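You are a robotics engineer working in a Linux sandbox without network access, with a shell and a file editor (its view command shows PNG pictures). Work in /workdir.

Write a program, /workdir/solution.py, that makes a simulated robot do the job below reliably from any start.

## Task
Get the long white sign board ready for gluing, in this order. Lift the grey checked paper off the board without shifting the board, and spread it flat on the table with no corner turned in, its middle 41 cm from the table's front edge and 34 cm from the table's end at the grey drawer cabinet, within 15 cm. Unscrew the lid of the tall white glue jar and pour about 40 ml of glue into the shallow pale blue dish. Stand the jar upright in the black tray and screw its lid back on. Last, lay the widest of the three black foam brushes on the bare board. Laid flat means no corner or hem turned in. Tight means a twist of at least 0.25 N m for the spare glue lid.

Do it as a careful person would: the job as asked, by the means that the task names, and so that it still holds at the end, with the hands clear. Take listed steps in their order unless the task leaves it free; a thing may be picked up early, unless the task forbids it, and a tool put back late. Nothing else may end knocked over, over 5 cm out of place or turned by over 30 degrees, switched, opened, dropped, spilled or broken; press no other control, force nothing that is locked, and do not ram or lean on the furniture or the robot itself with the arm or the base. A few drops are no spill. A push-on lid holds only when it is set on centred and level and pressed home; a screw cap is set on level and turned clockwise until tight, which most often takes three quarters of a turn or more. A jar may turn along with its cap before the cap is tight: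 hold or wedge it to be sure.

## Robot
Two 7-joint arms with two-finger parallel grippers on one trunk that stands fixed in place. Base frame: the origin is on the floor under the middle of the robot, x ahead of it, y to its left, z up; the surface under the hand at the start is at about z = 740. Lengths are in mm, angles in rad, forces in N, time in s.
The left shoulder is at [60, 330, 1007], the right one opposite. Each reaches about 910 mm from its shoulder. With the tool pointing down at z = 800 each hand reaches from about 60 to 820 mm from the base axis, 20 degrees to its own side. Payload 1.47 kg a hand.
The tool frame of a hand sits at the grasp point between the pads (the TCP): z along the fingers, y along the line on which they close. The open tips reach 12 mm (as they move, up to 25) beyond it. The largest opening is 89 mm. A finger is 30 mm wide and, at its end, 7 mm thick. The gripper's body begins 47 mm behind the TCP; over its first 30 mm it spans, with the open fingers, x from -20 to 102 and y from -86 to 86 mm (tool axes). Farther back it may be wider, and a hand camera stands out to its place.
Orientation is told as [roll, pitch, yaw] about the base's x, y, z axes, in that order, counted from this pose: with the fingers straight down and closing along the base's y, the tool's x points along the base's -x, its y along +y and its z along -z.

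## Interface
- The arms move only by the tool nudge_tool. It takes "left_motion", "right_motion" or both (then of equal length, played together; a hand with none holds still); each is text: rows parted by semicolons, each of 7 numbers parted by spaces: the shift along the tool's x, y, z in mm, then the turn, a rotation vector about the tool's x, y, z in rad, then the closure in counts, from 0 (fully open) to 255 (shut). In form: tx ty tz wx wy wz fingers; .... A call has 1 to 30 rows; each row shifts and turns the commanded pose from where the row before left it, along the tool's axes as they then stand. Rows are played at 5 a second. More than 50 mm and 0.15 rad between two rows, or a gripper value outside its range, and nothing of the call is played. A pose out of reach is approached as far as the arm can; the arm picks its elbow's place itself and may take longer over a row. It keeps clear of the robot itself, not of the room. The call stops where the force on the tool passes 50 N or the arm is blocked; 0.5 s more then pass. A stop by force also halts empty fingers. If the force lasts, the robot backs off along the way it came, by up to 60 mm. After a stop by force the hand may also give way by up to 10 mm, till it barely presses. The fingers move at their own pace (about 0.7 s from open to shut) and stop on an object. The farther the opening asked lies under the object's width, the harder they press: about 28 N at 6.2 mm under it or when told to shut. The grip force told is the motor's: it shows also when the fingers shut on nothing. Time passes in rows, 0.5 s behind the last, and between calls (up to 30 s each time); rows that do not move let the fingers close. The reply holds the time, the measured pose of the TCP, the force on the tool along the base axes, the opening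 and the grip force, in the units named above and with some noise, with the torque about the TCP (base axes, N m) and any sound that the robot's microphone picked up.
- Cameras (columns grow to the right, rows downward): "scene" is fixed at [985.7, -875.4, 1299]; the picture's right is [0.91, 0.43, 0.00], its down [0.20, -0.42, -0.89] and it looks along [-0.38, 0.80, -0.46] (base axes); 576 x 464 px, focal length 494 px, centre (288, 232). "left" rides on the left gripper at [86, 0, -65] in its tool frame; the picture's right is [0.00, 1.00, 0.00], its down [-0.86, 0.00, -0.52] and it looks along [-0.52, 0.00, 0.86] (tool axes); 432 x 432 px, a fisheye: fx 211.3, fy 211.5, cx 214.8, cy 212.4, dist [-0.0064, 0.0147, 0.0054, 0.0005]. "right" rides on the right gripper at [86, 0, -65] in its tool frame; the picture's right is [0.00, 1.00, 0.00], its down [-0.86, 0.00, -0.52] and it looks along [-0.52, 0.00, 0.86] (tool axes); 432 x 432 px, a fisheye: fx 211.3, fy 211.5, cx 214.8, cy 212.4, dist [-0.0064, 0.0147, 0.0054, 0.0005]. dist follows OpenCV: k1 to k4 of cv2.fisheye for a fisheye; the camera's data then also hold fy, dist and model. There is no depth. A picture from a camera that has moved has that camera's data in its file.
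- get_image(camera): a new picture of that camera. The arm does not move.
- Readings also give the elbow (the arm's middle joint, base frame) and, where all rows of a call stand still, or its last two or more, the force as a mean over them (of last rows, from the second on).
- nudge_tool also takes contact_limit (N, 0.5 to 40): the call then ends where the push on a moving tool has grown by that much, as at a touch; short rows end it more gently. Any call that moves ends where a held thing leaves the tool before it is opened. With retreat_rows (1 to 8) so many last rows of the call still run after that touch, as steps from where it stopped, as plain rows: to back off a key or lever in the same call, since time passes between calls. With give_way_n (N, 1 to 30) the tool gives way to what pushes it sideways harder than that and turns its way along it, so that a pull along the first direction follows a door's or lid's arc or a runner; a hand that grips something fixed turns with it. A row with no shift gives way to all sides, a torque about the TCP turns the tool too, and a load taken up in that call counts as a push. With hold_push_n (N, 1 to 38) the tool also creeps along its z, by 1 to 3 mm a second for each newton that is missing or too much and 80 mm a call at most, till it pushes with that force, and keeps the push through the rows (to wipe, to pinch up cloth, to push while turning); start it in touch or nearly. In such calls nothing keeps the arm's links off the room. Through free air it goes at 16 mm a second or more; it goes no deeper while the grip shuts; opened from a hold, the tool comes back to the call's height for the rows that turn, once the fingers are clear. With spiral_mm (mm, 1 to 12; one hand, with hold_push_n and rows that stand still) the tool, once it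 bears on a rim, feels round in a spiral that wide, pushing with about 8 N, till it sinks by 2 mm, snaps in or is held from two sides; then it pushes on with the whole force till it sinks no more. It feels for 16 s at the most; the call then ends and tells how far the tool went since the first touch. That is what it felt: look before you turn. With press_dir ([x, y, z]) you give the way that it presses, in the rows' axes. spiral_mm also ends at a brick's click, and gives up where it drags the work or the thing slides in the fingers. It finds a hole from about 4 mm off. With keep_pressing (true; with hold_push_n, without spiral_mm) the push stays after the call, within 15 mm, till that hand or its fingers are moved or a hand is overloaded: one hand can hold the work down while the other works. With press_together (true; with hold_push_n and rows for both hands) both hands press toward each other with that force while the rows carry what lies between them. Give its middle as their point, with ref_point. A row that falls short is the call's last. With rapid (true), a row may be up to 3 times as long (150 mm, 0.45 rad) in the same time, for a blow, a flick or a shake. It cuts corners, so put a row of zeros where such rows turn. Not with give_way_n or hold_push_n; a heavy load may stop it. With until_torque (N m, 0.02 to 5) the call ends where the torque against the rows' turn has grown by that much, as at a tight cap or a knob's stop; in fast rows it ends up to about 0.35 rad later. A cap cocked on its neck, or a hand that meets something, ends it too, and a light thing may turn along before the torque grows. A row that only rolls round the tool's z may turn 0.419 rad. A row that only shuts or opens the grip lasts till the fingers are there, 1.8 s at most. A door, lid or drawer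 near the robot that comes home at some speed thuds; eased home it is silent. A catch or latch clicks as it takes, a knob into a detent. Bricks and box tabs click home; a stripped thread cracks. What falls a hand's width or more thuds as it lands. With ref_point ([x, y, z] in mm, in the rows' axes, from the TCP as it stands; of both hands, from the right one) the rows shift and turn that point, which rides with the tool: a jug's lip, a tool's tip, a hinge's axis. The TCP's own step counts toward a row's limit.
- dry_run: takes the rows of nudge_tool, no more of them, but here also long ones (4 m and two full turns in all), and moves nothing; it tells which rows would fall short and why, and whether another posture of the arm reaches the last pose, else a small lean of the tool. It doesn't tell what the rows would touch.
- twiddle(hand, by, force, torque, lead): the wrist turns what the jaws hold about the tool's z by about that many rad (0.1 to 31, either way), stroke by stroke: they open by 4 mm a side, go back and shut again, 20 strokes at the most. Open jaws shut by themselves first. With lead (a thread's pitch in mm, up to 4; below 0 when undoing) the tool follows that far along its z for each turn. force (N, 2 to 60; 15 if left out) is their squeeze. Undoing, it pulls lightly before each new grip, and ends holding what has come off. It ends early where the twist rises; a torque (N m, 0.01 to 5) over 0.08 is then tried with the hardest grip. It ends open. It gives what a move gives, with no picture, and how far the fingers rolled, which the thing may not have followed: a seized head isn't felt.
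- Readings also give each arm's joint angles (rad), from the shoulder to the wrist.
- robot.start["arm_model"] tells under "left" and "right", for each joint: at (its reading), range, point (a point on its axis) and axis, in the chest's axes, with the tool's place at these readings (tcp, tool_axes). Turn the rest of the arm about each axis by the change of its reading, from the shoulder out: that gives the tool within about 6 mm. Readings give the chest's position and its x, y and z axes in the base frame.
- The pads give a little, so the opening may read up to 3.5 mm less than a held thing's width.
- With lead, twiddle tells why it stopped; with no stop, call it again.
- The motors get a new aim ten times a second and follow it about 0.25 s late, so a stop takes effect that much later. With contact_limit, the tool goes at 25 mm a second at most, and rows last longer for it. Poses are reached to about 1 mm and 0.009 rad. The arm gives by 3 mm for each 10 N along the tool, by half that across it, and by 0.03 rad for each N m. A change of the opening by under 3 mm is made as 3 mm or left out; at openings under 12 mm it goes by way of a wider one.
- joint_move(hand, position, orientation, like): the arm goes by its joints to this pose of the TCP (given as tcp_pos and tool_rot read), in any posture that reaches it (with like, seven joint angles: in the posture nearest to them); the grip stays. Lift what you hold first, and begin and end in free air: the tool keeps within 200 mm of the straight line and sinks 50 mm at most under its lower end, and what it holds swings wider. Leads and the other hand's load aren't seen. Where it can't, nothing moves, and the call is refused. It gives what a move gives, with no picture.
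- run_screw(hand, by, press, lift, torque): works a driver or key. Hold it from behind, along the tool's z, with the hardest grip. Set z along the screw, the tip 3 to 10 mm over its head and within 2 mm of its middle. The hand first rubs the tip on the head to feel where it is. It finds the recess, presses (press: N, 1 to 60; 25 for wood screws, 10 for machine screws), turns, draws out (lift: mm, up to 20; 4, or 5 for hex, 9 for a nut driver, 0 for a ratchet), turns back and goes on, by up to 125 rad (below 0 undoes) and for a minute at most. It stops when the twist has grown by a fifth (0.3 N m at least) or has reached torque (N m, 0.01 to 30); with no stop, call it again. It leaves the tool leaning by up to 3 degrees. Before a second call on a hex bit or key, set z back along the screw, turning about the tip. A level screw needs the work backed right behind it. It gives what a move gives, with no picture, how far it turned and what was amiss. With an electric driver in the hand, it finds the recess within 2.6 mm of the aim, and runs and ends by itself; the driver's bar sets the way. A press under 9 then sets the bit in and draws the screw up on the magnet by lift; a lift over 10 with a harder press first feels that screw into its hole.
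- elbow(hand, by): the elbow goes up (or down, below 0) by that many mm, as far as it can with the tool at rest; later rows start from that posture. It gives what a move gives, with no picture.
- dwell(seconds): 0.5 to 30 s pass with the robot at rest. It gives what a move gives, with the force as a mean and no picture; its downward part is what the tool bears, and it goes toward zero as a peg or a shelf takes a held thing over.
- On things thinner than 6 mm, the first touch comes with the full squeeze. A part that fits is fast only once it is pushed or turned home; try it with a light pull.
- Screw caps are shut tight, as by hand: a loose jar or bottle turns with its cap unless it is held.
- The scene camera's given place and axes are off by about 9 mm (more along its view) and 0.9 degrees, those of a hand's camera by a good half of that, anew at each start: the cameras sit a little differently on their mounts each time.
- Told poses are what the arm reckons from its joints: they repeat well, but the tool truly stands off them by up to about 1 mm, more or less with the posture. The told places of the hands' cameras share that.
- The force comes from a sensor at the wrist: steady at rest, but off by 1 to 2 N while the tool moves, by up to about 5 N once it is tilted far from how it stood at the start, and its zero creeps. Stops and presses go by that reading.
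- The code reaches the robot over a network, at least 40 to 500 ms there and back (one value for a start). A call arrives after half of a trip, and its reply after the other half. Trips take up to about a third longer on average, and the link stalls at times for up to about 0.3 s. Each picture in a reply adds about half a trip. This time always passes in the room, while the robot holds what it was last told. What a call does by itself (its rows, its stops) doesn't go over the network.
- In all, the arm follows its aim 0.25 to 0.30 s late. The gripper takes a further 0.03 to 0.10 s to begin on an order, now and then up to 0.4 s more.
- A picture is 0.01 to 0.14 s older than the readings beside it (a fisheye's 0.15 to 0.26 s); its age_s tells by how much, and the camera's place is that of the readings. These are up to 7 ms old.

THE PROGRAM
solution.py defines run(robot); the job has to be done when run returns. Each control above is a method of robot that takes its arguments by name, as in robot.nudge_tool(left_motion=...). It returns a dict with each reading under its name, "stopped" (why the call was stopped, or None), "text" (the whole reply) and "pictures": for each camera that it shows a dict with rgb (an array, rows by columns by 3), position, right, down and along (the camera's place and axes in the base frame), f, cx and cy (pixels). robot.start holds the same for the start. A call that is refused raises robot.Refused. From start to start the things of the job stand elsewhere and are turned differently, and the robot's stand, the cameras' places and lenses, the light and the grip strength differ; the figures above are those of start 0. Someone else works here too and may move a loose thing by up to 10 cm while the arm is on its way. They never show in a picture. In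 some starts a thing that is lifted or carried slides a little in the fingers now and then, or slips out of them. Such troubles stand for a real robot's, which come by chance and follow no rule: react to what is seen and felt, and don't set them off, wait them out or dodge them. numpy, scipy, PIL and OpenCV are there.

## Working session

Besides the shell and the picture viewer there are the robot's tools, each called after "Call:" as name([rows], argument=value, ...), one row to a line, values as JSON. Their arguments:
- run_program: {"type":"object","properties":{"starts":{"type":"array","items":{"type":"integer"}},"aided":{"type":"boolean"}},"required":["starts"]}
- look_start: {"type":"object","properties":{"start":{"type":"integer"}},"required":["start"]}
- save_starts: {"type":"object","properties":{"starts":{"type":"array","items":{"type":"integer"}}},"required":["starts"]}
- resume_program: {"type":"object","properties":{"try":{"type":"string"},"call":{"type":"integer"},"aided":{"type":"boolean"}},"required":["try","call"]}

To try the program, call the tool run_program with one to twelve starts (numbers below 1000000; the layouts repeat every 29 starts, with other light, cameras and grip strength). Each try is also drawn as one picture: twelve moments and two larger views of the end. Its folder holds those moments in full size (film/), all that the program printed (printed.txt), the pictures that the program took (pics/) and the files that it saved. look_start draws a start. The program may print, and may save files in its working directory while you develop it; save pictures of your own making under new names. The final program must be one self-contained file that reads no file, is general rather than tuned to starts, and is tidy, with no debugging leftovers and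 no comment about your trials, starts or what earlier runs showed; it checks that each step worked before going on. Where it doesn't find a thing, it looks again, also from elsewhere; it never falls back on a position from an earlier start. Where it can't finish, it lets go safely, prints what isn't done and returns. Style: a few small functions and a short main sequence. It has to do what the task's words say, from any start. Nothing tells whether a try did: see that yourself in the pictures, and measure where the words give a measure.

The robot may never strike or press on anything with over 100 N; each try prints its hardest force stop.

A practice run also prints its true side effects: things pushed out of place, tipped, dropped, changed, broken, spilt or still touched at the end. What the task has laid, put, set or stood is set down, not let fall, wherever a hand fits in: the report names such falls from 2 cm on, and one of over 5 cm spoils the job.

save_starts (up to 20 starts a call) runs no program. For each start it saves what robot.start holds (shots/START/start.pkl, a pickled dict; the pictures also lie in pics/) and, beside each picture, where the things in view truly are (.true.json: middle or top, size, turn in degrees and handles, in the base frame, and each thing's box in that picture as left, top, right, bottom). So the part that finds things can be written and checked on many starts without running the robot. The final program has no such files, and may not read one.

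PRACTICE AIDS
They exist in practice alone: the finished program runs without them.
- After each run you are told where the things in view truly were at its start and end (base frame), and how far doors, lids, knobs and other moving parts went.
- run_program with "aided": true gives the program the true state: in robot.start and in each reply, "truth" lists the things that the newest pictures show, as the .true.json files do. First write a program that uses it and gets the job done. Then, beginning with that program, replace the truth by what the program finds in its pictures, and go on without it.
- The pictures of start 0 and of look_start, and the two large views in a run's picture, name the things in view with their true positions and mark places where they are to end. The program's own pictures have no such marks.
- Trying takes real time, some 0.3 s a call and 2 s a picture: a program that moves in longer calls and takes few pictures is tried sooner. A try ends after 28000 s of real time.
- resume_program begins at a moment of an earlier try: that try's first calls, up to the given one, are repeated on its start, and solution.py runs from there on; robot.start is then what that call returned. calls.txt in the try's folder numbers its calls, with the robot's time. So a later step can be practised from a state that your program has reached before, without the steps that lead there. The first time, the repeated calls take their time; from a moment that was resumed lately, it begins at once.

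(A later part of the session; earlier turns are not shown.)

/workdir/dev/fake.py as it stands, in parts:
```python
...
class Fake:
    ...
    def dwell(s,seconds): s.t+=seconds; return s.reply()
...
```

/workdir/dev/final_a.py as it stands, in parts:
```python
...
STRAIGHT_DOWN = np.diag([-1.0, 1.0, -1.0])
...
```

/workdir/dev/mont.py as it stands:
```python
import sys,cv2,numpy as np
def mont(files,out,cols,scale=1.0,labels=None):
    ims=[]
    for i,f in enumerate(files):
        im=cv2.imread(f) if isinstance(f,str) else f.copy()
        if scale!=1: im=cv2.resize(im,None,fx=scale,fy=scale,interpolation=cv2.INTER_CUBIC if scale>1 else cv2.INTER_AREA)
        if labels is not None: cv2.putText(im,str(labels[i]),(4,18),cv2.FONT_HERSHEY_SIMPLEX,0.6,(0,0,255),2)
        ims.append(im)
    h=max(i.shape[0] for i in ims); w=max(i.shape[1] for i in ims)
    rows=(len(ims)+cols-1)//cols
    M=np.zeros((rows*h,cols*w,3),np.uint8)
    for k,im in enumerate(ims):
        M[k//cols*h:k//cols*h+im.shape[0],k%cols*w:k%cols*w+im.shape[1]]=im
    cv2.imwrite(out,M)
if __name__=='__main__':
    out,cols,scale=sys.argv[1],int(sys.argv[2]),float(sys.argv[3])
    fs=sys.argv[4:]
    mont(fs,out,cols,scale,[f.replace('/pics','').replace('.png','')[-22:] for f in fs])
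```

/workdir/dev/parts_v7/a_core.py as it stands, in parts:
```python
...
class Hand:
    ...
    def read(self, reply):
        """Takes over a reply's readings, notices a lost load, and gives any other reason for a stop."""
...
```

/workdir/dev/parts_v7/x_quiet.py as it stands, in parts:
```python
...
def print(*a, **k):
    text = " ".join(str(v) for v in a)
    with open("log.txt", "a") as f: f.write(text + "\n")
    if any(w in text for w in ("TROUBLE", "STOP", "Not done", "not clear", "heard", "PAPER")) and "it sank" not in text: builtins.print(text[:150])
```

Call:
run_program(starts=[203,204,205,206,207,208,209,210,211,212,213,214])

```text
start 203: the program ran to its end; ended at 432 s after 204 calls; force stops 0; side effects: none; picture: runs/069_start203/film.png
truly, at the start (base frame, mm): long gingham paper middle [736.0, -119.0, 745.0], its own corners [[588.0, -60.0, 745.0], [605.0, -209.0, 745.0], [884.0, -177.0, 745.0], [867.0, -28.0, 745.0]], 100% lying open; left of the table top [635.0, 170.0, 740.0], turned -90.0 degrees; spare glue jar middle [439.0, -299.0, 788.0], turned 153.0 degrees; glue dish middle [480.0, -60.0, 757.0], turned -90.0 degrees; black drip tray top [342.0, -46.0, 743.0], turned -18.0 degrees; wide foam brush middle [422.0, -481.0, 746.0], turned 18.0 degrees; long sign board middle [822.0, -104.0, 742.0], turned -80.0 degrees; spare glue lid middle [439.0, -299.0, 832.0], turned 153.0 degrees; wide foam brush head middle [497.0, -457.0, 747.0]; black drip tray middle [342.0, -48.0, 748.0], turned -18.0 degrees; house-shaped wooden box middle [643.0, -439.0, 758.0], turned -130.0 degrees; red house plaque middle [639.0, -443.0, 749.0], turned -130.0 degrees; black candle holder middle [737.0, -430.0, 799.0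], turned -90.0 degrees; masking tape roll middle [818.0, -412.0, 849.0], turned -55.0 degrees; round foam dauber head middle [802.0, -422.0, 804.0]
truly, at the end (base frame, mm): long gingham paper middle [633.0, 174.0, 744.0], its own corners [[706.0, 311.0, 740.0], [556.0, 305.0, 741.0], [554.0, 44.0, 740.0], [703.0, 35.0, 741.0]], 98% lying open; left of the table top [635.0, 170.0, 740.0], turned -90.0 degrees; spare glue jar middle [340.0, -51.0, 792.0], turned 130.0 degrees; glue dish middle [480.0, -60.0, 757.0], turned -90.0 degrees; black drip tray top [342.0, -46.0, 743.0], turned -18.0 degrees; wide foam brush middle [657.0, -135.0, 751.0], turned 10.0 degrees; long sign board middle [822.0, -104.0, 742.0], turned -80.0 degrees

start 204: the program ran to its end; ended at 531 s after 268 calls; force stops 0; side effects: none; picture: runs/069_start204/film.png
truly, at the start (base frame, mm): long gingham paper middle [1006.0, -165.0, 745.0], its own corners [[1144.0, -244.0, 745.0], [1148.0, -94.0, 745.0], [868.0, -86.0, 745.0], [864.0, -236.0, 745.0]], 100% lying open; left of the table top [635.0, 120.0, 740.0], turned -90.0 degrees; spare glue jar middle [379.0, -195.0, 788.0], turned 172.0 degrees; glue dish middle [480.0, -110.0, 757.0], turned -90.0 degrees; black drip tray top [262.0, -320.0, 743.0], turned -2.0 degrees; wide foam brush middle [320.0, -523.0, 746.0], turned -168.0 degrees; long sign board middle [919.0, -167.0, 742.0], turned 92.0 degrees; spare glue lid middle [379.0, -195.0, 832.0], turned 172.0 degrees; black drip tray middle [262.0, -322.0, 748.0], turned -2.0 degrees; wide foam brush head middle [243.0, -540.0, 747.0]; house-shaped wooden box middle [643.0, -489.0, 758.0], turned -130.0 degrees; red house plaque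 middle [639.0, -493.0, 749.0], turned -130.0 degrees; black candle holder middle [737.0, -480.0, 799.0], turned -90.0 degrees
truly, at the end (base frame, mm): long gingham paper middle [617.0, 145.0, 744.0], its own corners [[756.0, 70.0, 740.0], [756.0, 220.0, 740.0], [476.0, 215.0, 743.0], [476.0, 78.0, 743.0]], 100% lying open; left of the table top [635.0, 120.0, 740.0], turned -90.0 degrees; spare glue jar middle [254.0, -319.0, 792.0], turned 160.0 degrees; glue dish middle [480.0, -110.0, 757.0], turned -90.0 degrees; black drip tray top [262.0, -320.0, 743.0], turned -2.0 degrees; wide foam brush middle [320.0, -523.0, 746.0], turned -168.0 degrees; long sign board middle [919.0, -167.0, 742.0], turned 92.0 degrees; wide foam brush head middle [243.0, -540.0, 747.0]; black drip tray middle [262.0, -322.0, 748.0], turned -2.0 degrees
Setback: the lid slipped out of the fingers
Setback: the left hand fell short
Setback: the left hand fell short
Setback: the left hand fell short
Setback: no hand gets at the jar
Setback: no hand gets at the jar
Setback: no hand gets at the jar
Not done (no hand gets at the jar): screw the lid on, lay the brush on the board.

start 205: the program ran to its end; ended at 295 s after 146 calls; force stops 0; side effects: none; picture: runs/069_start205/film.png
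truly, at the start (base frame, mm): long gingham paper middle [761.0, -10.0, 745.0], its own corners [[670.0, 120.0, 745.0], [602.0, -15.0, 745.0], [853.0, -140.0, 745.0], [920.0, -6.0, 745.0]], 100% lying open; left of the table top [635.0, 270.0, 740.0], turned -90.0 degrees; spare glue jar middle [410.0, -292.0, 788.0], turned -97.0 degrees; glue dish middle [480.0, 40.0, 757.0], turned -90.0 degrees; black drip tray top [286.0, 20.0, 743.0], turned 3.0 degrees; wide foam brush middle [446.0, -445.0, 746.0], turned 100.0 degrees; long sign board middle [841.0, -45.0, 742.0], turned -113.0 degrees; spare glue lid middle [410.0, -292.0, 832.0], turned -97.0 degrees; wide foam brush head middle [432.0, -368.0, 747.0]; black drip tray middle [286.0, 18.0, 748.0], turned 3.0 degrees; house-shaped wooden box middle [643.0, -339.0, 758.0], turned -130.0 degrees; red house plaque middle [639.0, -343.0, 749.0], turned -130.0 degrees; black candle holder middle [737.0, -330.0, 799.0], turned -90.0 degrees
truly, at the end (base frame, mm): long gingham paper middle [625.0, 281.0, 746.0], its own corners [[477.0, 330.0, 744.0], [493.0, 198.0, 742.0], [772.0, 224.0, 740.0], [754.0, 373.0, 740.0]], 99% lying open; left of the table top [635.0, 270.0, 740.0], turned -90.0 degrees; spare glue jar middle [465.0, -43.0, 788.0], turned -86.0 degrees; glue dish middle [480.0, 40.0, 757.0], turned -90.0 degrees; black drip tray top [286.0, 20.0, 743.0], turned 3.0 degrees; wide foam brush middle [446.0, -445.0, 746.0], turned 100.0 degrees; long sign board middle [841.0, -45.0, 742.0], turned -113.0 degrees; wide foam brush head middle [432.0, -368.0, 747.0]; blue rag middle [589.0, 516.0, 743.0], its own corners [[507.0, 586.0, 743.0], [519.0, 439.0, 743.0], [665.0, 447.0, 746.0], [655.0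, 594.0, 743.0]], 100% lying open
Setback: the jar has no clear way to the tray
Setback: the jar has no clear way to the tray
Setback: the jar has no clear way to the tray
Setback: the jar has no clear way to the tray
Setback: the jar has no clear way to the tray
Setback: the jar has no clear way to the tray
Setback: the jar has no clear way to the tray
Not done (the jar has no clear way to the tray): stand the jar in the tray, screw the lid on, lay the brush on the board.

start 206: the program ran to its end; ended at 414 s after 215 calls; force stops 0; side effects: none; picture: runs/069_start206/film.png
truly, at the start (base frame, mm): long gingham paper middle [1015.0, -273.0, 745.0], its own corners [[1162.0, -334.0, 745.0], [1148.0, -185.0, 745.0], [869.0, -211.0, 745.0], [883.0, -360.0, 745.0]], 100% lying open; left of the table top [635.0, 70.0, 740.0], turned -90.0 degrees; spare glue jar middle [309.0, -142.0, 788.0], turned -96.0 degrees; glue dish middle [480.0, -160.0, 757.0], turned -90.0 degrees; black drip tray top [310.0, -270.0, 743.0], turned 0.0 degrees; wide foam brush middle [395.0, -385.0, 746.0], turned -71.0 degrees; long sign board middle [929.0, -285.0, 742.0], turned 99.0 degrees; spare glue lid middle [309.0, -142.0, 832.0], turned -96.0 degrees; black drip tray middle [310.0, -272.0, 748.0], turned 0.0 degrees; wide foam brush head middle [421.0, -460.0, 747.0]; blue rag middle [589.0, 316.0, 743.0], its own corners [[507.0, 386.0, 743.0], [519.0, 239.0, 743.0], [665.0, 247.0, 746.0], [654.0, 394.0, 743.0]], 100% lying open; house-shaped wooden box middle [643.0, -539.0, 758.0], turned -130.0 degrees; red house plaque middle [639.0, -543.0, 749.0], turned -130.0 degrees
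truly, at the end (base frame, mm): long gingham paper middle [622.0, 113.0, 745.0], its own corners [[765.0, 45.0, 740.0], [758.0, 195.0, 740.0], [479.0, 175.0, 744.0], [485.0, 40.0, 744.0]], 99% lying open; left of the table top [635.0, 70.0, 740.0], turned -90.0 degrees; spare glue jar middle [309.0, -273.0, 792.0], turned -97.0 degrees; glue dish middle [480.0, -160.0, 757.0], turned -90.0 degrees; black drip tray top [310.0, -270.0, 743.0], turned 0.0 degrees; wide foam brush middle [761.0, -310.0, 751.0], turned 9.0 degrees; long sign board middle [929.0, -285.0, 742.0], turned 99.0 degrees; spare glue lid middle [309.0, -273.0, 836.0], turned -57.0 degrees; house-shaped wooden box middle [643.0, -539.0, 758.0], turned -130.0 degrees; red house plaque middle [639.0, -543.0, 749.0], turned -130.0 degrees; black drip tray middle [310.0, -272.0, 748.0], turned 0.0 degrees

start 207: the program ran to its end; ended at 528 s after 213 calls; force stops 0; side effects: none; picture: runs/069_start207/film.png
truly, at the start (base frame, mm): long gingham paper middle [759.0, -92.0, 745.0], its own corners [[679.0, 46.0, 745.0], [601.0, -82.0, 745.0], [840.0, -229.0, 745.0], [918.0, -101.0, 745.0]], 100% lying open; left of the table top [635.0, 170.0, 740.0], turned -90.0 degrees; spare glue jar middle [464.0, -221.0, 788.0], turned -168.0 degrees; glue dish middle [480.0, -60.0, 757.0], turned -90.0 degrees; black drip tray top [314.0, -247.0, 743.0], turned 169.0 degrees; wide foam brush middle [434.0, -456.0, 746.0], turned 107.0 degrees; long sign board middle [836.0, -133.0, 742.0], turned -118.0 degrees; spare glue lid middle [464.0, -221.0, 832.0], turned -168.0 degrees; black drip tray middle [314.0, -246.0, 748.0], turned 169.0 degrees; wide foam brush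 head middle [411.0, -380.0, 747.0]; house-shaped wooden box middle [643.0, -439.0, 758.0], turned -130.0 degrees; red house plaque middle [639.0, -443.0, 749.0], turned -130.0 degrees; blue rag middle [589.0, 416.0, 743.0], its own corners [[507.0, 486.0, 743.0], [519.0, 339.0, 743.0], [665.0, 347.0, 746.0], [654.0, 494.0, 743.0]], 100% lying open
truly, at the end (base frame, mm): long gingham paper middle [624.0, 181.0, 743.0], its own corners [[679.0, 328.0, 741.0], [531.0, 304.0, 740.0], [564.0, 39.0, 740.0], [713.0, 52.0, 740.0]], 100% lying open; left of the table top [635.0, 170.0, 740.0], turned -90.0 degrees; spare glue jar middle [317.0, -245.0, 792.0], turned -171.0 degrees; glue dish middle [480.0, -60.0, 757.0], turned -90.0 degrees; black drip tray top [314.0, -247.0, 743.0], turned 169.0 degrees; wide foam brush middle [690.0, -58.0, 751.0], turned -27.0 degrees; long sign board middle [836.0, -133.0, 742.0], turned -118.0 degrees; spare glue lid middle [317.0, -245.0, 836.0], turned -163.0 degrees

start 208: the program ran to its end; ended at 430 s after 208 calls; force stops 0; side effects: none; picture: runs/069_start208/film.png
truly, at the start (base frame, mm): long gingham paper middle [959.0, -229.0, 745.0], its own corners [[1098.0, -307.0, 745.0], [1101.0, -157.0, 745.0], [821.0, -152.0, 745.0], [818.0, -302.0, 745.0]], 100% lying open; left of the table top [685.0, 120.0, 740.0], turned -90.0 degrees; spare glue jar middle [455.0, -218.0, 788.0], turned 2.0 degrees; glue dish middle [530.0, -110.0, 757.0], turned -90.0 degrees; black drip tray top [357.0, -173.0, 743.0], turned 2.0 degrees; wide foam brush middle [397.0, -421.0, 746.0], turned -23.0 degrees; long sign board middle [872.0, -232.0, 742.0], turned 92.0 degrees; spare glue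 lid middle [455.0, -218.0, 832.0], turned 2.0 degrees; black drip tray middle [357.0, -175.0, 748.0], turned 2.0 degrees; wide foam brush head middle [470.0, -452.0, 747.0]
truly, at the end (base frame, mm): long gingham paper middle [672.0, 151.0, 747.0], its own corners [[823.0, 106.0, 740.0], [793.0, 253.0, 740.0], [521.0, 185.0, 742.0], [547.0, 62.0, 741.0]], 98% lying open; left of the table top [685.0, 120.0, 740.0], turned -90.0 degrees; spare glue jar middle [360.0, -180.0, 792.0], turned -22.0 degrees; glue dish middle [530.0, -110.0, 757.0], turned -90.0 degrees; black drip tray top [357.0, -173.0, 743.0], turned 2.0 degrees; wide foam brush middle [765.0, -235.0, 751.0], turned 2.0 degrees; long sign board middle [872.0, -232.0, 742.0], turned 92.0 degrees

start 209: the program ran to its end; ended at 467 s after 215 calls; force stops 0; side effects: none; picture: runs/069_start209/film.png
truly, at the start (base frame, mm): long gingham paper middle [830.0, 181.0, 745.0], its own corners [[688.0, 252.0, 745.0], [692.0, 102.0, 745.0], [972.0, 110.0, 745.0], [968.0, 260.0, 745.0]], 100% lying open; left of the table top [635.0, 470.0, 740.0], turned -90.0 degrees; spare glue jar middle [425.0, -94.0, 788.0], turned 165.0 degrees; glue dish middle [480.0, 240.0, 757.0], turned -90.0 degrees; black drip tray top [336.0, 238.0, 743.0], turned -6.0 degrees; wide foam brush middle [359.0, 1.0, 746.0], turned -151.0 degrees; long sign board middle [917.0, 188.0, 742.0], turned -85.0 degrees; spare glue lid middle [425.0, -94.0, 832.0], turned 165.0 degrees; house-shaped wooden box middle [643.0, -139.0, 758.0], turned -130.0 degrees; red house plaque middle [639.0, -143.0, 749.0], turned -130.0 degrees; black candle holder middle [737.0, -130.0, 799.0], turned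 -90.0 degrees; wide foam brush head middle [290.0, -38.0, 747.0]; black drip tray middle [336.0, 236.0, 748.0], turned -6.0 degrees; masking tape roll middle [818.0, -112.0, 849.0], turned -55.0 degrees; round foam dauber head middle [802.0, -122.0, 804.0]; short foam dauber head middle [817.0, -92.0, 793.0]
truly, at the end (base frame, mm): long gingham paper middle [626.0, 471.0, 749.0], its own corners [[489.0, 538.0, 745.0], [483.0, 416.0, 748.0], [761.0, 390.0, 740.0], [768.0, 540.0, 740.0]], 96% lying open; left of the table top [635.0, 470.0, 740.0], turned -90.0 degrees; spare glue jar middle [338.0, 244.0, 792.0], turned -172.0 degrees; glue dish middle [480.0, 240.0, 757.0], turned -90.0 degrees; black drip tray top [336.0, 238.0, 743.0], turned -6.0 degrees; wide foam brush middle [748.0, 174.0, 751.0], turned 5.0 degrees; long sign board middle [917.0, 188.0, 742.0], turned -85.0 degrees; spare glue lid middle [338.0, 244.0, 836.0], turned -42.0 degrees; blue rag middle [589.0, 716.0, 743.0], its own corners [[507.0, 786.0, 743.0], [519.0, 639.0, 743.0], [665.0, 647.0, 746.0], [655.0, 794.0, 743.0]], 100% lying open
Setback: the paper did not come along

start 210: the program ran to its end; ended at 219 s after 95 calls; force stops 0; side effects: glue dish was pushed out of place; picture: runs/069_start210/film.png
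truly, at the start (base frame, mm): long gingham paper middle [850.0, 338.0, 745.0], its own corners [[721.0, 430.0, 745.0], [702.0, 281.0, 745.0], [979.0, 245.0, 745.0], [999.0, 394.0, 745.0]], 100% lying open; left of the table top [635.0, 570.0, 740.0], turned -90.0 degrees; spare glue jar middle [431.0, 123.0, 788.0], turned 77.0 degrees; glue dish middle [480.0, 340.0, 757.0], turned -90.0 degrees; black drip tray top [310.0, 204.0, 743.0], turned 179.0 degrees; wide foam brush middle [361.0, -14.0, 746.0], turned -170.0 degrees; long sign board middle [937.0, 331.0, 742.0], turned -94.0 degrees; spare glue lid middle [431.0, 123.0, 832.0], turned 77.0 degrees; house-shaped wooden box middle [643.0, -39.0, 758.0], turned -130.0 degrees; red house plaque middle [639.0, -43.0, 749.0], turned -130.0 degrees; wide foam brush head middle [284.0, -28.0, 747.0]; black candle holder middle [737.0, -30.0, 799.0], turned -90.0 degrees; black drip tray middle [310.0, 205.0, 748.0], turned 179.0 degrees; masking tape roll middle [818.0, -11.0, 849.0], turned -55.0 degrees; round foam dauber head middle [802.0, -22.0, 804.0]; short foam dauber head middle [817.0, 8.0, 793.0]
truly, at the end (base frame, mm): long gingham paper middle [624.0, 595.0, 747.0], its own corners [[477.0, 639.0, 743.0], [494.0, 513.0, 747.0], [772.0, 538.0, 740.0], [752.0, 687.0, 740.0]], 98% lying open; left of the table top [635.0, 570.0, 740.0], turned -90.0 degrees; spare glue jar middle [445.0, 453.0, 788.0], turned 60.0 degrees; glue dish middle [545.0, 464.0, 757.0], turned -120.0 degrees; black drip tray top [310.0, 204.0, 743.0], turned 179.0 degrees; wide foam brush middle [361.0, -14.0, 746.0], turned -170.0 degrees; long sign board middle [937.0, 331.0, 742.0], turned -94.0 degrees; spare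 glue lid middle [401.0, 281.0, 747.0], turned 84.0 degrees
truly, parts that move: glue stick in the gun slides from 0 (shut) to 48 (open) mm: 0 at the start, 0 to 0 on the way, 0 at the end
Setback: the dish has been moved
Setback: the dish has been moved
Setback: the jar has no clear way to the dish
Setback: the jar has no clear way to the dish
Setback: the jar has no clear way to the dish
Setback: the jar has no clear way to the dish
Setback: the jar has no clear way to the dish
Not done (the jar has no clear way to the dish): pour the glue, stand the jar in the tray, screw the lid on, lay the brush on the board.

start 211: the program ran to its end; ended at 450 s after 225 calls; force stops 0; side effects: none; picture: runs/069_start211/film.png
truly, at the start (base frame, mm): long gingham paper middle [790.0, -241.0, 745.0], its own corners [[637.0, -199.0, 745.0], [670.0, -345.0, 745.0], [943.0, -284.0, 745.0], [910.0, -138.0, 745.0]], 100% lying open; left of the table top [635.0, 120.0, 740.0], turned -90.0 degrees; spare glue jar middle [286.0, -401.0, 788.0], turned 132.0 degrees; glue dish middle [480.0, -110.0, 757.0], turned -90.0 degrees; black drip tray top [368.0, -261.0, 743.0], turned 172.0 degrees; wide foam brush middle [372.0, -425.0, 746.0], turned -106.0 degrees; long sign board middle [874.0, -218.0, 742.0], turned -74.0 degrees; spare glue lid middle [286.0, -401.0, 832.0], turned 132.0 degrees; wide foam brush head middle [351.0, -501.0, 747.0]; black drip tray middle [368.0, -260.0, 748.0], turned 172.0 degrees; house-shaped wooden box middle [643.0, -489.0, 758.0], turned -130.0 degrees; red house plaque middle [639.0, -493.0, 749.0], turned -130.0 degrees
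truly, at the end (base frame, mm): long gingham paper middle [623.0, 150.0, 745.0], its own corners [[484.0, 221.0, 741.0], [481.0, 86.0, 742.0], [761.0, 72.0, 740.0], [764.0, 222.0, 740.0]], 99% lying open; left of the table top [635.0, 120.0, 740.0], turned -90.0 degrees; spare glue jar middle [368.0, -261.0, 792.0], turned 134.0 degrees; glue dish middle [480.0, -110.0, 757.0], turned -90.0 degrees; black drip tray top [368.0, -262.0, 743.0], turned 172.0 degrees; wide foam brush middle [773.0, -242.0, 751.0], turned 16.0 degrees; long sign board middle [874.0, -218.0, 742.0], turned -74.0 degrees; spare glue lid middle [368.0, -261.0, 836.0], turned 168.0 degrees
Setback: the paper did not come along

start 212: the program ran to its end; ended at 563 s after 271 calls; force stops 0; side effects: none; picture: runs/069_start212/film.png
truly, at the start (base frame, mm): long gingham paper middle [943.0, -105.0, 745.0], its own corners [[1086.0, -175.0, 745.0], [1080.0, -25.0, 745.0], [800.0, -36.0, 745.0], [806.0, -186.0, 745.0]], 100% lying open; left of the table top [685.0, 170.0, 740.0], turned -90.0 degrees; spare glue jar middle [504.0, -180.0, 788.0], turned 81.0 degrees; glue dish middle [530.0, -60.0, 757.0], turned -90.0 degrees; black drip tray top [341.0, -62.0, 743.0], turned 81.0 degrees; wide foam brush middle [416.0, -233.0, 746.0], turned 112.0 degrees; long sign board middle [856.0, -113.0, 742.0], turned 96.0 degrees; spare glue lid middle [504.0, -180.0, 832.0], turned 81.0 degrees; black drip tray middle [342.0, -62.0, 748.0], turned 81.0 degrees; wide foam brush head middle [386.0, -160.0, 747.0]; blue rag middle [639.0, 416.0, 743.0], its own corners [[557.0, 486.0, 743.0], [569.0, 339.0, 743.0], [715.0, 347.0, 746.0], [704.0, 494.0, 743.0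]], 100% lying open
truly, at the end (base frame, mm): long gingham paper middle [670.0, 176.0, 743.0], its own corners [[813.0, 107.0, 740.0], [807.0, 257.0, 740.0], [527.0, 240.0, 744.0], [533.0, 100.0, 744.0]], 100% lying open; left of the table top [685.0, 170.0, 740.0], turned -90.0 degrees; spare glue jar middle [345.0, -66.0, 792.0], turned 70.0 degrees; glue dish middle [530.0, -60.0, 757.0], turned -90.0 degrees; black drip tray top [341.0, -63.0, 743.0], turned 80.0 degrees; wide foam brush middle [755.0, -121.0, 754.0], turned 2.0 degrees; long sign board middle [856.0, -113.0, 742.0], turned 96.0 degrees
Setback: the brush slipped out of the fingers

start 213: the program ran to its end; ended at 485 s after 214 calls; force stops 1, the hardest at 50 N; side effects: none; picture: runs/069_start213/film.png
truly, at the start (base frame, mm): long gingham paper middle [761.0, -142.0, 745.0], its own corners [[632.0, -49.0, 745.0], [612.0, -198.0, 745.0], [890.0, -235.0, 745.0], [910.0, -86.0, 745.0]], 100% lying open; left of the table top [635.0, 170.0, 740.0], turned -90.0 degrees; spare glue jar middle [447.0, -239.0, 788.0], turned 57.0 degrees; glue dish middle [480.0, -60.0, 757.0], turned -90.0 degrees; black drip tray top [307.0, -20.0, 743.0], turned -180.0 degrees; wide foam brush middle [299.0, -450.0, 746.0], turned -52.0 degrees; long sign board middle [848.0, -149.0, 742.0], turned -94.0 degrees; spare glue lid middle [447.0, -239.0, 832.0], turned 57.0 degrees; wide foam brush head middle [347.0, -512.0, 747.0]; house-shaped wooden box middle [643.0, -439.0, 758.0], turned -130.0 degrees; red house plaque middle [639.0, -443.0, 749.0], turned -130.0 degrees; black drip tray middle [307.0, -19.0, 748.0], turned -180.0 degrees; black candle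 holder middle [737.0, -430.0, 799.0], turned -90.0 degrees
truly, at the end (base frame, mm): long gingham paper middle [616.0, 171.0, 743.0], its own corners [[693.0, 308.0, 741.0], [543.0, 307.0, 740.0], [534.0, 40.0, 745.0], [683.0, 30.0, 740.0]], 100% lying open; left of the table top [635.0, 170.0, 740.0], turned -90.0 degrees; spare glue jar middle [306.0, -18.0, 792.0], turned 43.0 degrees; glue dish middle [480.0, -60.0, 757.0], turned -90.0 degrees; black drip tray top [307.0, -20.0, 743.0], turned -180.0 degrees; wide foam brush middle [679.0, -136.0, 754.0], turned -6.0 degrees; long sign board middle [848.0, -148.0, 743.0], turned -93.0 degrees

start 214: the program ran to its end; ended at 429 s after 215 calls; force stops 0; side effects: none; picture: runs/069_start214/film.png
truly, at the start (base frame, mm): long gingham paper middle [779.0, -177.0, 745.0], its own corners [[659.0, -73.0, 745.0], [626.0, -219.0, 745.0], [899.0, -281.0, 745.0], [932.0, -135.0, 745.0]], 100% lying open; left of the table top [635.0, 170.0, 740.0], turned -90.0 degrees; spare glue jar middle [440.0, -385.0, 788.0], turned -48.0 degrees; glue dish middle [480.0, -60.0, 757.0], turned -90.0 degrees; black drip tray top [289.0, -6.0, 743.0], turned -131.0 degrees; wide foam brush middle [464.0, -270.0, 746.0], turned -150.0 degrees; long sign board middle [865.0, -192.0, 742.0], turned -99.0 degrees; spare glue lid middle [440.0, -385.0, 832.0], turned -48.0 degrees; wide foam brush head middle [395.0, -309.0, 747.0]; house-shaped wooden box middle [643.0, -439.0, 758.0], turned -130.0 degrees; red house plaque middle [639.0, -443.0, 749.0], turned -130.0 degrees; black candle holder middle [737.0, -430.0, 799.0], turned -90.0 degrees; black drip tray middle [288.0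, -5.0, 748.0], turned -131.0 degrees; masking tape roll middle [818.0, -412.0, 849.0], turned -55.0 degrees; round foam dauber head middle [802.0, -422.0, 804.0]; red h letter middle [710.0, -635.0, 743.0], turned -86.0 degrees
truly, at the end (base frame, mm): long gingham paper middle [635.0, 180.0, 743.0], its own corners [[712.0, 317.0, 741.0], [562.0, 316.0, 740.0], [554.0, 49.0, 740.0], [704.0, 39.0, 740.0]], 100% lying open; left of the table top [635.0, 170.0, 740.0], turned -90.0 degrees; spare glue jar middle [285.0, -3.0, 792.0], turned -60.0 degrees; glue dish middle [480.0, -60.0, 757.0], turned -90.0 degrees; black drip tray top [290.0, -6.0, 743.0], turned -131.0 degrees; wide foam brush middle [777.0, -174.0, 751.0], turned 170.0 degrees; long sign board middle [865.0, -192.0, 742.0], turned -99.0 degrees
```

```bash
cd /workdir/runs; ls 069_start210 069_start210/pics | grep -v json | tr '\n' ' '; echo; tail -45 069_start210/calls.txt | tr '\n' ';'; echo; grep -B3 -A3 "Not done\|not clear" /tmp/f0.txt | grep "Not done\|not clear" | cut -c1-900
```

```text
069_start210: calls.txt film film.png pics printed.txt solution.py  069_start210/pics: 000_left.png 000_right.png 000_scene.png 002_right.png 005_left.png 007_right.png 009_right.png 012_left.png 014_left.png 019_left.png 023_left.png 041_left.png 043_left.png 046_left.png 048_left.png 050_left.png 061_left.png 101_left.png 109_left.png 
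51 110.1 s nudge_tool;52 112.2 s nudge_tool;53 113.5 s nudge_tool;54 116.0 s nudge_tool;55 118.1 s nudge_tool;56 122.7 s nudge_tool;57 127.2 s nudge_tool;58 131.7 s nudge_tool;59 136.2 s nudge_tool;60 140.7 s nudge_tool;61 145.2 s nudge_tool;62 149.7 s nudge_tool;63 151.2 s nudge_tool;64 153.4 s nudge_tool;65 156.6 s nudge_tool;66 158.1 s nudge_tool;67 159.0 s nudge_tool;68 159.9 s nudge_tool;69 162.1 s nudge_tool;70 163.6 s nudge_tool;71 166.2 s nudge_tool;72 167.7 s nudge_tool;73 171.1 s joint_move;74 172.7 s nudge_tool;75 174.2 s nudge_tool;76 178.1 s nudge_tool;77 182.3 s joint_move;78 183.8 s nudge_tool;79 184.0 s get_image;80 185.6 s nudge_tool;81 187.3 s nudge_tool;82 191.5 s joint_move;83 193.6 s nudge_tool;84 197.5 s joint_move;85 199.0 s nudge_tool;86 199.2 s get_image;87 200.8 s nudge_tool;88 202.5 s nudge_tool;89 206.3 s joint_move;90 208.2 s nudge_tool;91 209.5 s nudge_tool;92 211.8 s nudge_tool;93 213.8 s nudge_tool;94 215.1 s nudge_tool;95 219.0 s joint_move;
8 | t592 calls 253 cpu9 gap72 |  | TROUBLE stand_jar the tray has been moved | TROUBLE screw_on the lid slipped out of the fingers | TROUBLE screw_on no arm has a clear way there | (no arm has a clear way there): screw the lid on, lay the br | Not done (no arm has a clear way there): screw the lid on, lay the brush on the board.
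```

View /workdir/runs/069_start210/film.png

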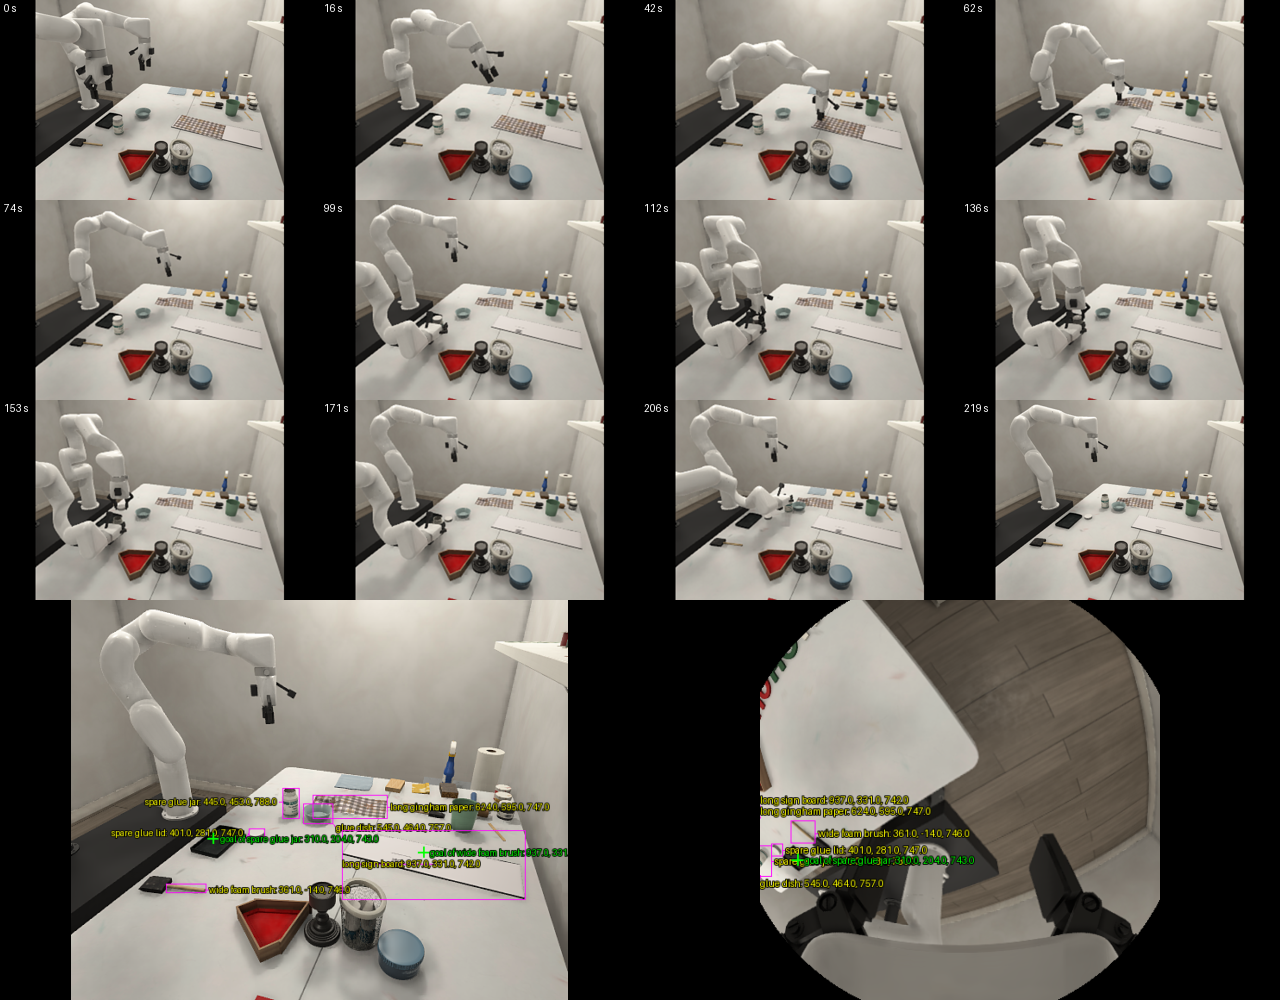

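```bash
cd /workdir/runs/069_start210; python3 /workdir/dev/mont.py /workdir/v/a.png 3 1.2 pics/061_left.png pics/101_left.png pics/109_left.png; ls film; cat pics/101_left.json | head -c 700; echo; sed -n 30,51p calls.txt | tr '\n' ';'
```

```text
00_0s.png
01_16s.png
02_42s.png
03_62s.png
04_74s.png
05_99s.png
06_112s.png
07_136s.png
08_153s.png
09_171s.png
10_206s.png
11_219s.png
{"position": [463.5, 472.2, 929.2], "right": [0.2454, 0.9695, -0.002], "down": [0.832, -0.2095, 0.5137], "along": [0.4976, -0.1277, -0.8579], "f": 211.3, "cx": 214.8, "cy": 212.4, "fy": 211.5, "dist": [-0.0064, 0.0147, 0.0054, 0.0005], "model": "fisheye", "age_s": 0.234}
30 72.0 s nudge_tool;31 73.5 s joint_move;32 73.7 s get_image;33 75.6 s joint_move;34 75.8 s get_image;35 82.5 s joint_move;36 82.7 s get_image;37 84.1 s nudge_tool;38 84.3 s get_image;39 87.1 s nudge_tool;40 87.3 s get_image;41 90.2 s joint_move;42 93.5 s joint_move;43 95.0 s nudge_tool;44 98.9 s nudge_tool;45 99.8 s nudge_tool;46 102.2 s nudge_tool;47 106.5 s joint_move;48 106.7 s get_image;49 108.3 s nudge_tool;50 109.2 s nudge_tool;51 110.1 s nudge_tool;
```

View /workdir/v/a.png

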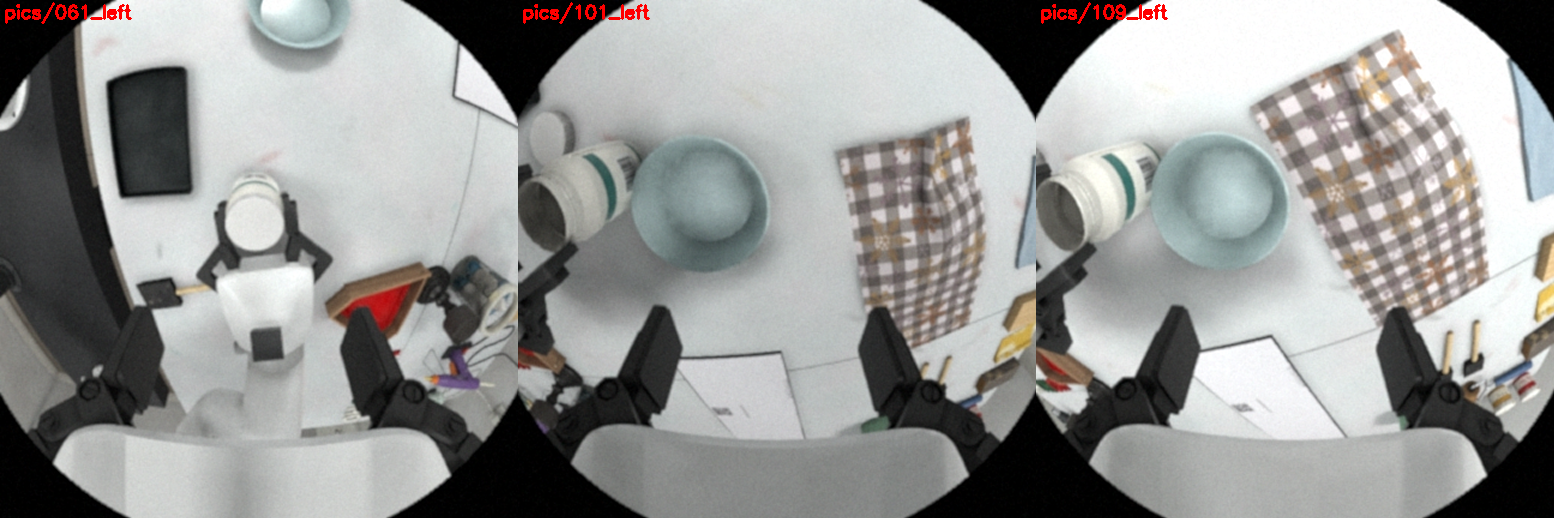

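View /workdir/runs/069_start210/film/10_206s.png

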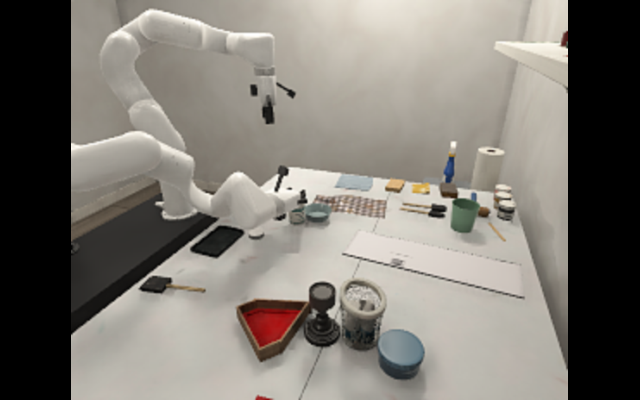

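```bash
cd /workdir/dev; cat > t28.py <<'EOF'
import sys,glob,re,json,numpy as np
sys.path.insert(0,'/workdir/dev')
from geo import loadcam
exec(open('parts/a_core.py').read()+open('parts/b_vision.py').read())
import cv2
ims=[]
for f in ('069_start210/pics/101_left.png','069_start210/pics/109_left.png'):
    im=cv2.imread('/workdir/runs/'+f); ims.append(cv2.resize(im[70:290,0:200],None,fx=3.5,fy=3.5,interpolation=cv2.INTER_CUBIC))
cv2.imwrite('/workdir/v/a.png',np.hstack(ims))
EOF
python3 t28.py; cd /workdir/runs; ls 069_start205/pics 069_start204/pics | grep -v json | tr '\n' ' '; echo; tail -22 069_start205/calls.txt | tr '\n' ';'; echo; tail -125 069_start204/calls.txt | sed 's/nudge_tool/n/; s/joint_move/J/; s/get_image/IMG/' | tr '\n' ';'
```

```text
069_start204/pics: 000_left.png 000_right.png 000_scene.png 002_right.png 005_left.png 007_right.png 009_right.png 012_left.png 014_left.png 019_right.png 024_right.png 045_left.png 049_right.png 055_left.png 057_left.png 059_left.png 070_left.png 105_left.png 109_left.png 112_left.png 115_left.png 118_left.png 122_left.png 125_left.png 128_left.png 131_left.png 135_left.png 138_left.png 147_left.png 157_left.png 160_left.png 178_left.png 181_left.png 188_right.png 190_right.png 195_left.png 197_left.png 199_left.png 220_left.png 224_right.png 229_left.png 231_left.png 233_left.png 256_right.png 259_right.png 263_left.png 265_left.png 268_left.png 289_right.png 292_right.png 297_left.png 301_right.png 305_left.png 310_right.png  069_start205/pics: 000_left.png 000_right.png 000_scene.png 002_right.png 005_left.png 007_right.png 009_right.png 012_left.png 014_left.png 019_right.png 024_left.png 041_left.png 046_right.png 049_right.png 051_right.png 053_right.png 071_left.png 073_left.png 075_left.png 086_left.png 123_left.png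 126_left.png 130_left.png 133_left.png 136_left.png 139_left.png 142_left.png 146_left.png 149_left.png 152_left.png 155_left.png 159_left.png 162_left.png 165_left.png 
125 254.8 s dwell;126 254.9 s get_image;127 255.9 s nudge_tool;128 257.3 s dwell;129 257.4 s get_image;130 258.3 s nudge_tool;131 261.4 s dwell;132 261.5 s get_image;133 262.6 s nudge_tool;134 268.2 s dwell;135 268.4 s get_image;136 270.9 s nudge_tool;137 273.5 s dwell;138 273.6 s get_image;139 275.9 s nudge_tool;140 277.5 s nudge_tool;141 281.6 s joint_move;142 283.9 s nudge_tool;143 287.1 s nudge_tool;144 289.4 s nudge_tool;145 291.6 s nudge_tool;146 295.2 s joint_move;
139 285.4 s n;140 289.1 s J;141 291.3 s n;142 293.9 s n;143 297.6 s J;144 300.7 s J;145 302.0 s n;146 302.1 s IMG;147 304.8 s J;148 305.9 s n;149 306.0 s IMG;150 307.4 s n;151 311.4 s J;152 313.0 s n;153 314.9 s J;154 315.0 s IMG;155 317.0 s J;156 317.2 s IMG;157 319.5 s J;158 322.4 s J;159 324.3 s n;160 324.4 s IMG;161 325.8 s n;162 326.0 s IMG;163 328.8 s n;164 328.9 s IMG;165 332.6 s J;166 336.4 s J;167 339.3 s n;168 340.7 s n;169 344.6 s n;170 345.5 s n;171 347.8 s n;172 352.3 s J;173 353.4 s n;174 354.3 s n;175 355.1 s n;176 359.6 s J;177 361.3 s n;178 363.4 s n;179 367.1 s J;180 370.2 s J;181 371.3 s n;182 371.4 s IMG;183 372.9 s n;184 376.7 s J;185 379.0 s J;186 379.1 s IMG;187 382.8 s J;188 386.5 s J;189 388.5 s n;190 388.6 s IMG;191 390.0 s n;192 390.2 s IMG;193 392.9 s n;194 393.1 s IMG;195 397.2 s J;196 401.0 s J;197 404.1 s n;198 405.4 s n;199 409.4 s n;200 410.3 s n;201 412.6 s n;202 416.2 s J;203 417.6 s n;204 418.4 s n;205 419.3 s n;206 422.9 s J;207 425.2 s n;208 427.2 s n;209 428.3 s n;210 432.0 s J;211 434.5 s J;212 435.4 s n;213 435.6 s IMG;214 437.0 s n;215 438.8 s J;216 438.9 s IMG;217 442.4 s J;218 445.3 s J;219 446.4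 s n;220 446.6 s IMG;221 447.9 s n;222 448.1 s IMG;223 450.9 s n;224 451.0 s IMG;225 454.6 s J;226 459.0 s J;227 460.3 s n;228 464.4 s n;229 465.3 s n;230 466.1 s n;231 468.2 s n;232 472.4 s J;233 474.1 s n;234 475.1 s n;235 476.8 s n;236 477.7 s n;237 482.4 s J;238 484.4 s n;239 486.5 s n;240 490.2 s J;241 492.9 s J;242 493.9 s n;243 494.1 s IMG;244 495.5 s n;245 497.2 s J;246 497.3 s IMG;247 500.4 s J;248 503.5 s J;249 504.5 s n;250 504.7 s IMG;251 506.1 s n;252 509.2 s J;253 512.2 s J;254 512.3 s IMG;255 515.2 s J;256 518.1 s J;257 519.5 s n;258 519.7 s IMG;259 521.5 s n;260 525.1 s J;261 527.4 s J;262 527.5 s IMG;263 531.0 s J;
```

View /workdir/runs/069_start204/film.png

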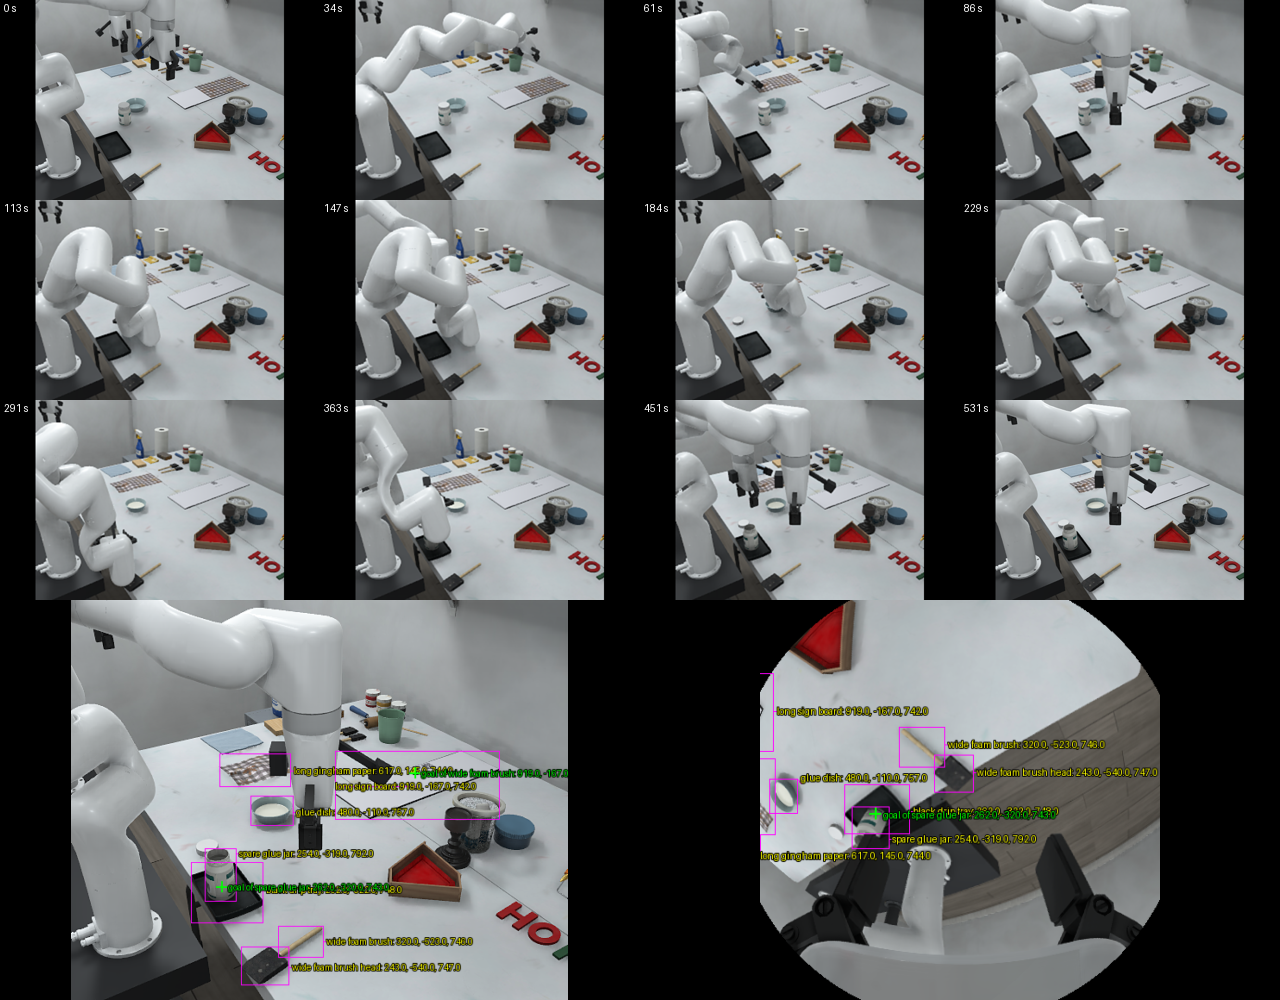

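View /workdir/runs/069_start205/film.png

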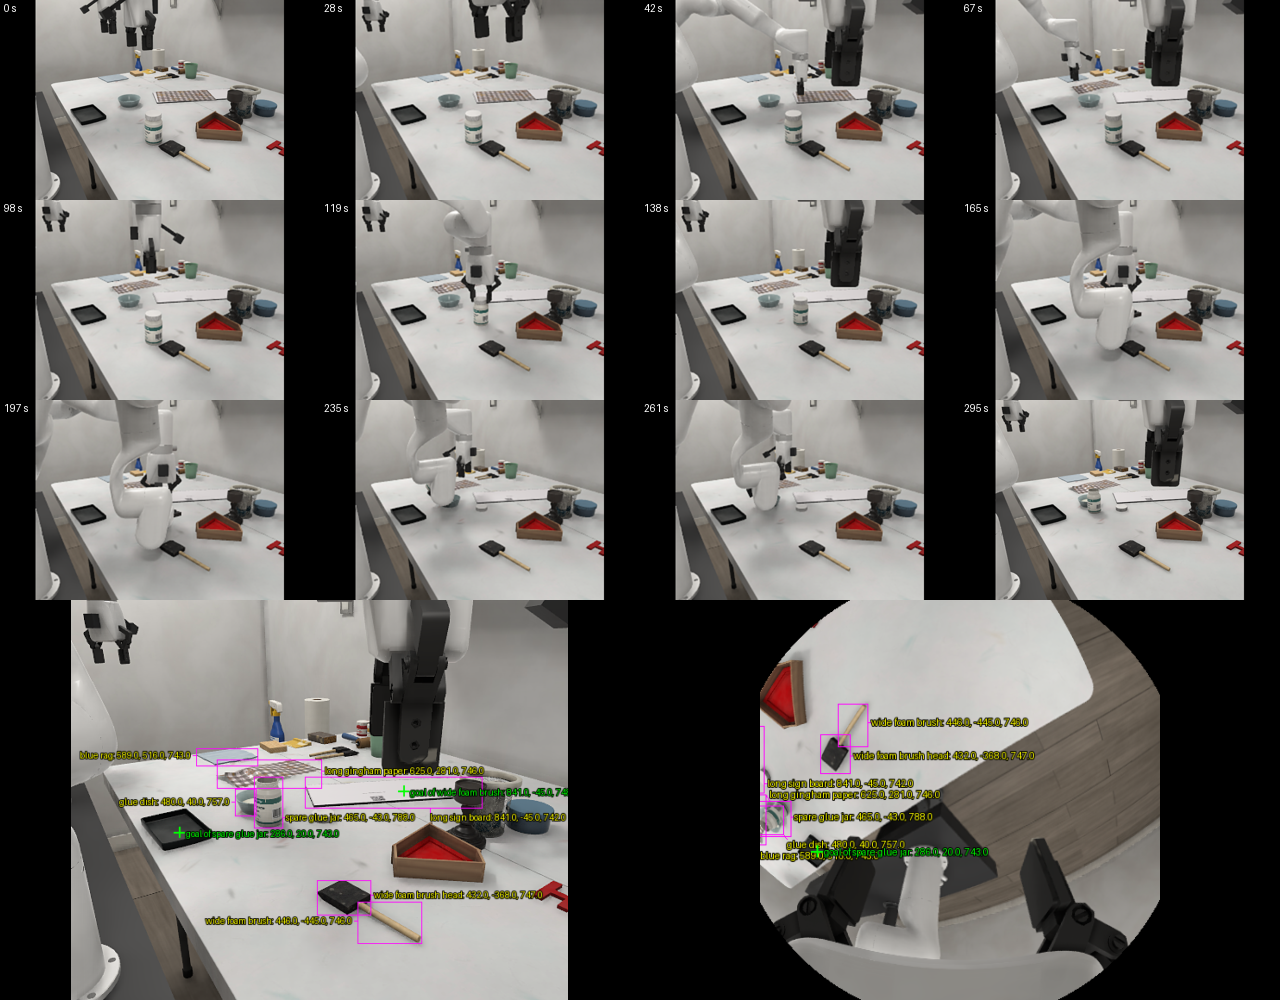

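```bash
cd /workdir/dev; cat parts/model0.py | cut -c1-200; cat > parts/x_probe.py <<'EOF'

def run(robot):
    import pickle
    np.set_printoptions(precision=2, suppress=True, linewidth=200)
    r = robot.dwell(seconds=0.5)
    for s in ("left", "right"):
        print(s, r[s + "_tcp_pos"], r[s + "_tool_rot"], r[s + "_width"], r[s + "_joint angles"], r[s + "_ft_force"], r[s + "_moment"], r[s + "_elbow"])
    seen = {}
    for cam in ("left", "right", "scene"):
        for t in robot.get_image(camera=cam)["truth"]:
            if any(w in t["name"] for w in ("spare", "dish", "tray")) and "centre" in t: seen[t["name"]] = t
    for t in seen.values(): print(t["name"], t["centre"], t.get("tilt"), t.get("foot_top_z"))
    pickle.dump({k: v for k, v in r.items() if k != "pictures"}, open("state.pkl", "wb"))
    if r["left_tcp_pos"][1] < -100:
        s = "left"; rot = Rotation.from_euler("xyz", r[s + "_tool_rot"]).as_matrix() @ STRAIGHT_DOWN
        for goal in ([254, -319, 970], [254, -319, 900], [254, -319, 852], [275, -319, 970], [275, -319, 852]):
            d = (np.array(goal) - r[s + "_tcp_pos"]) @ rot
            print(goal, robot.dry_run(left_motion="%.1f %.1f %.1f 0 0 0 0" % tuple(d))["text"][:500])
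EOF
bash build.sh dev "x_probe.py"
```

```text
MODEL={'arm_model': {'left': {'at': [0.49969, -0.04416, 0.05323, 1.95058, 0.00262, 1.23552, -2.58989], 'range': [[-3.05433, 3.05433], [-2.02458, 2.05949], [-3.05433, 3.05433], [-0.05236, 3.15905], [-3
```

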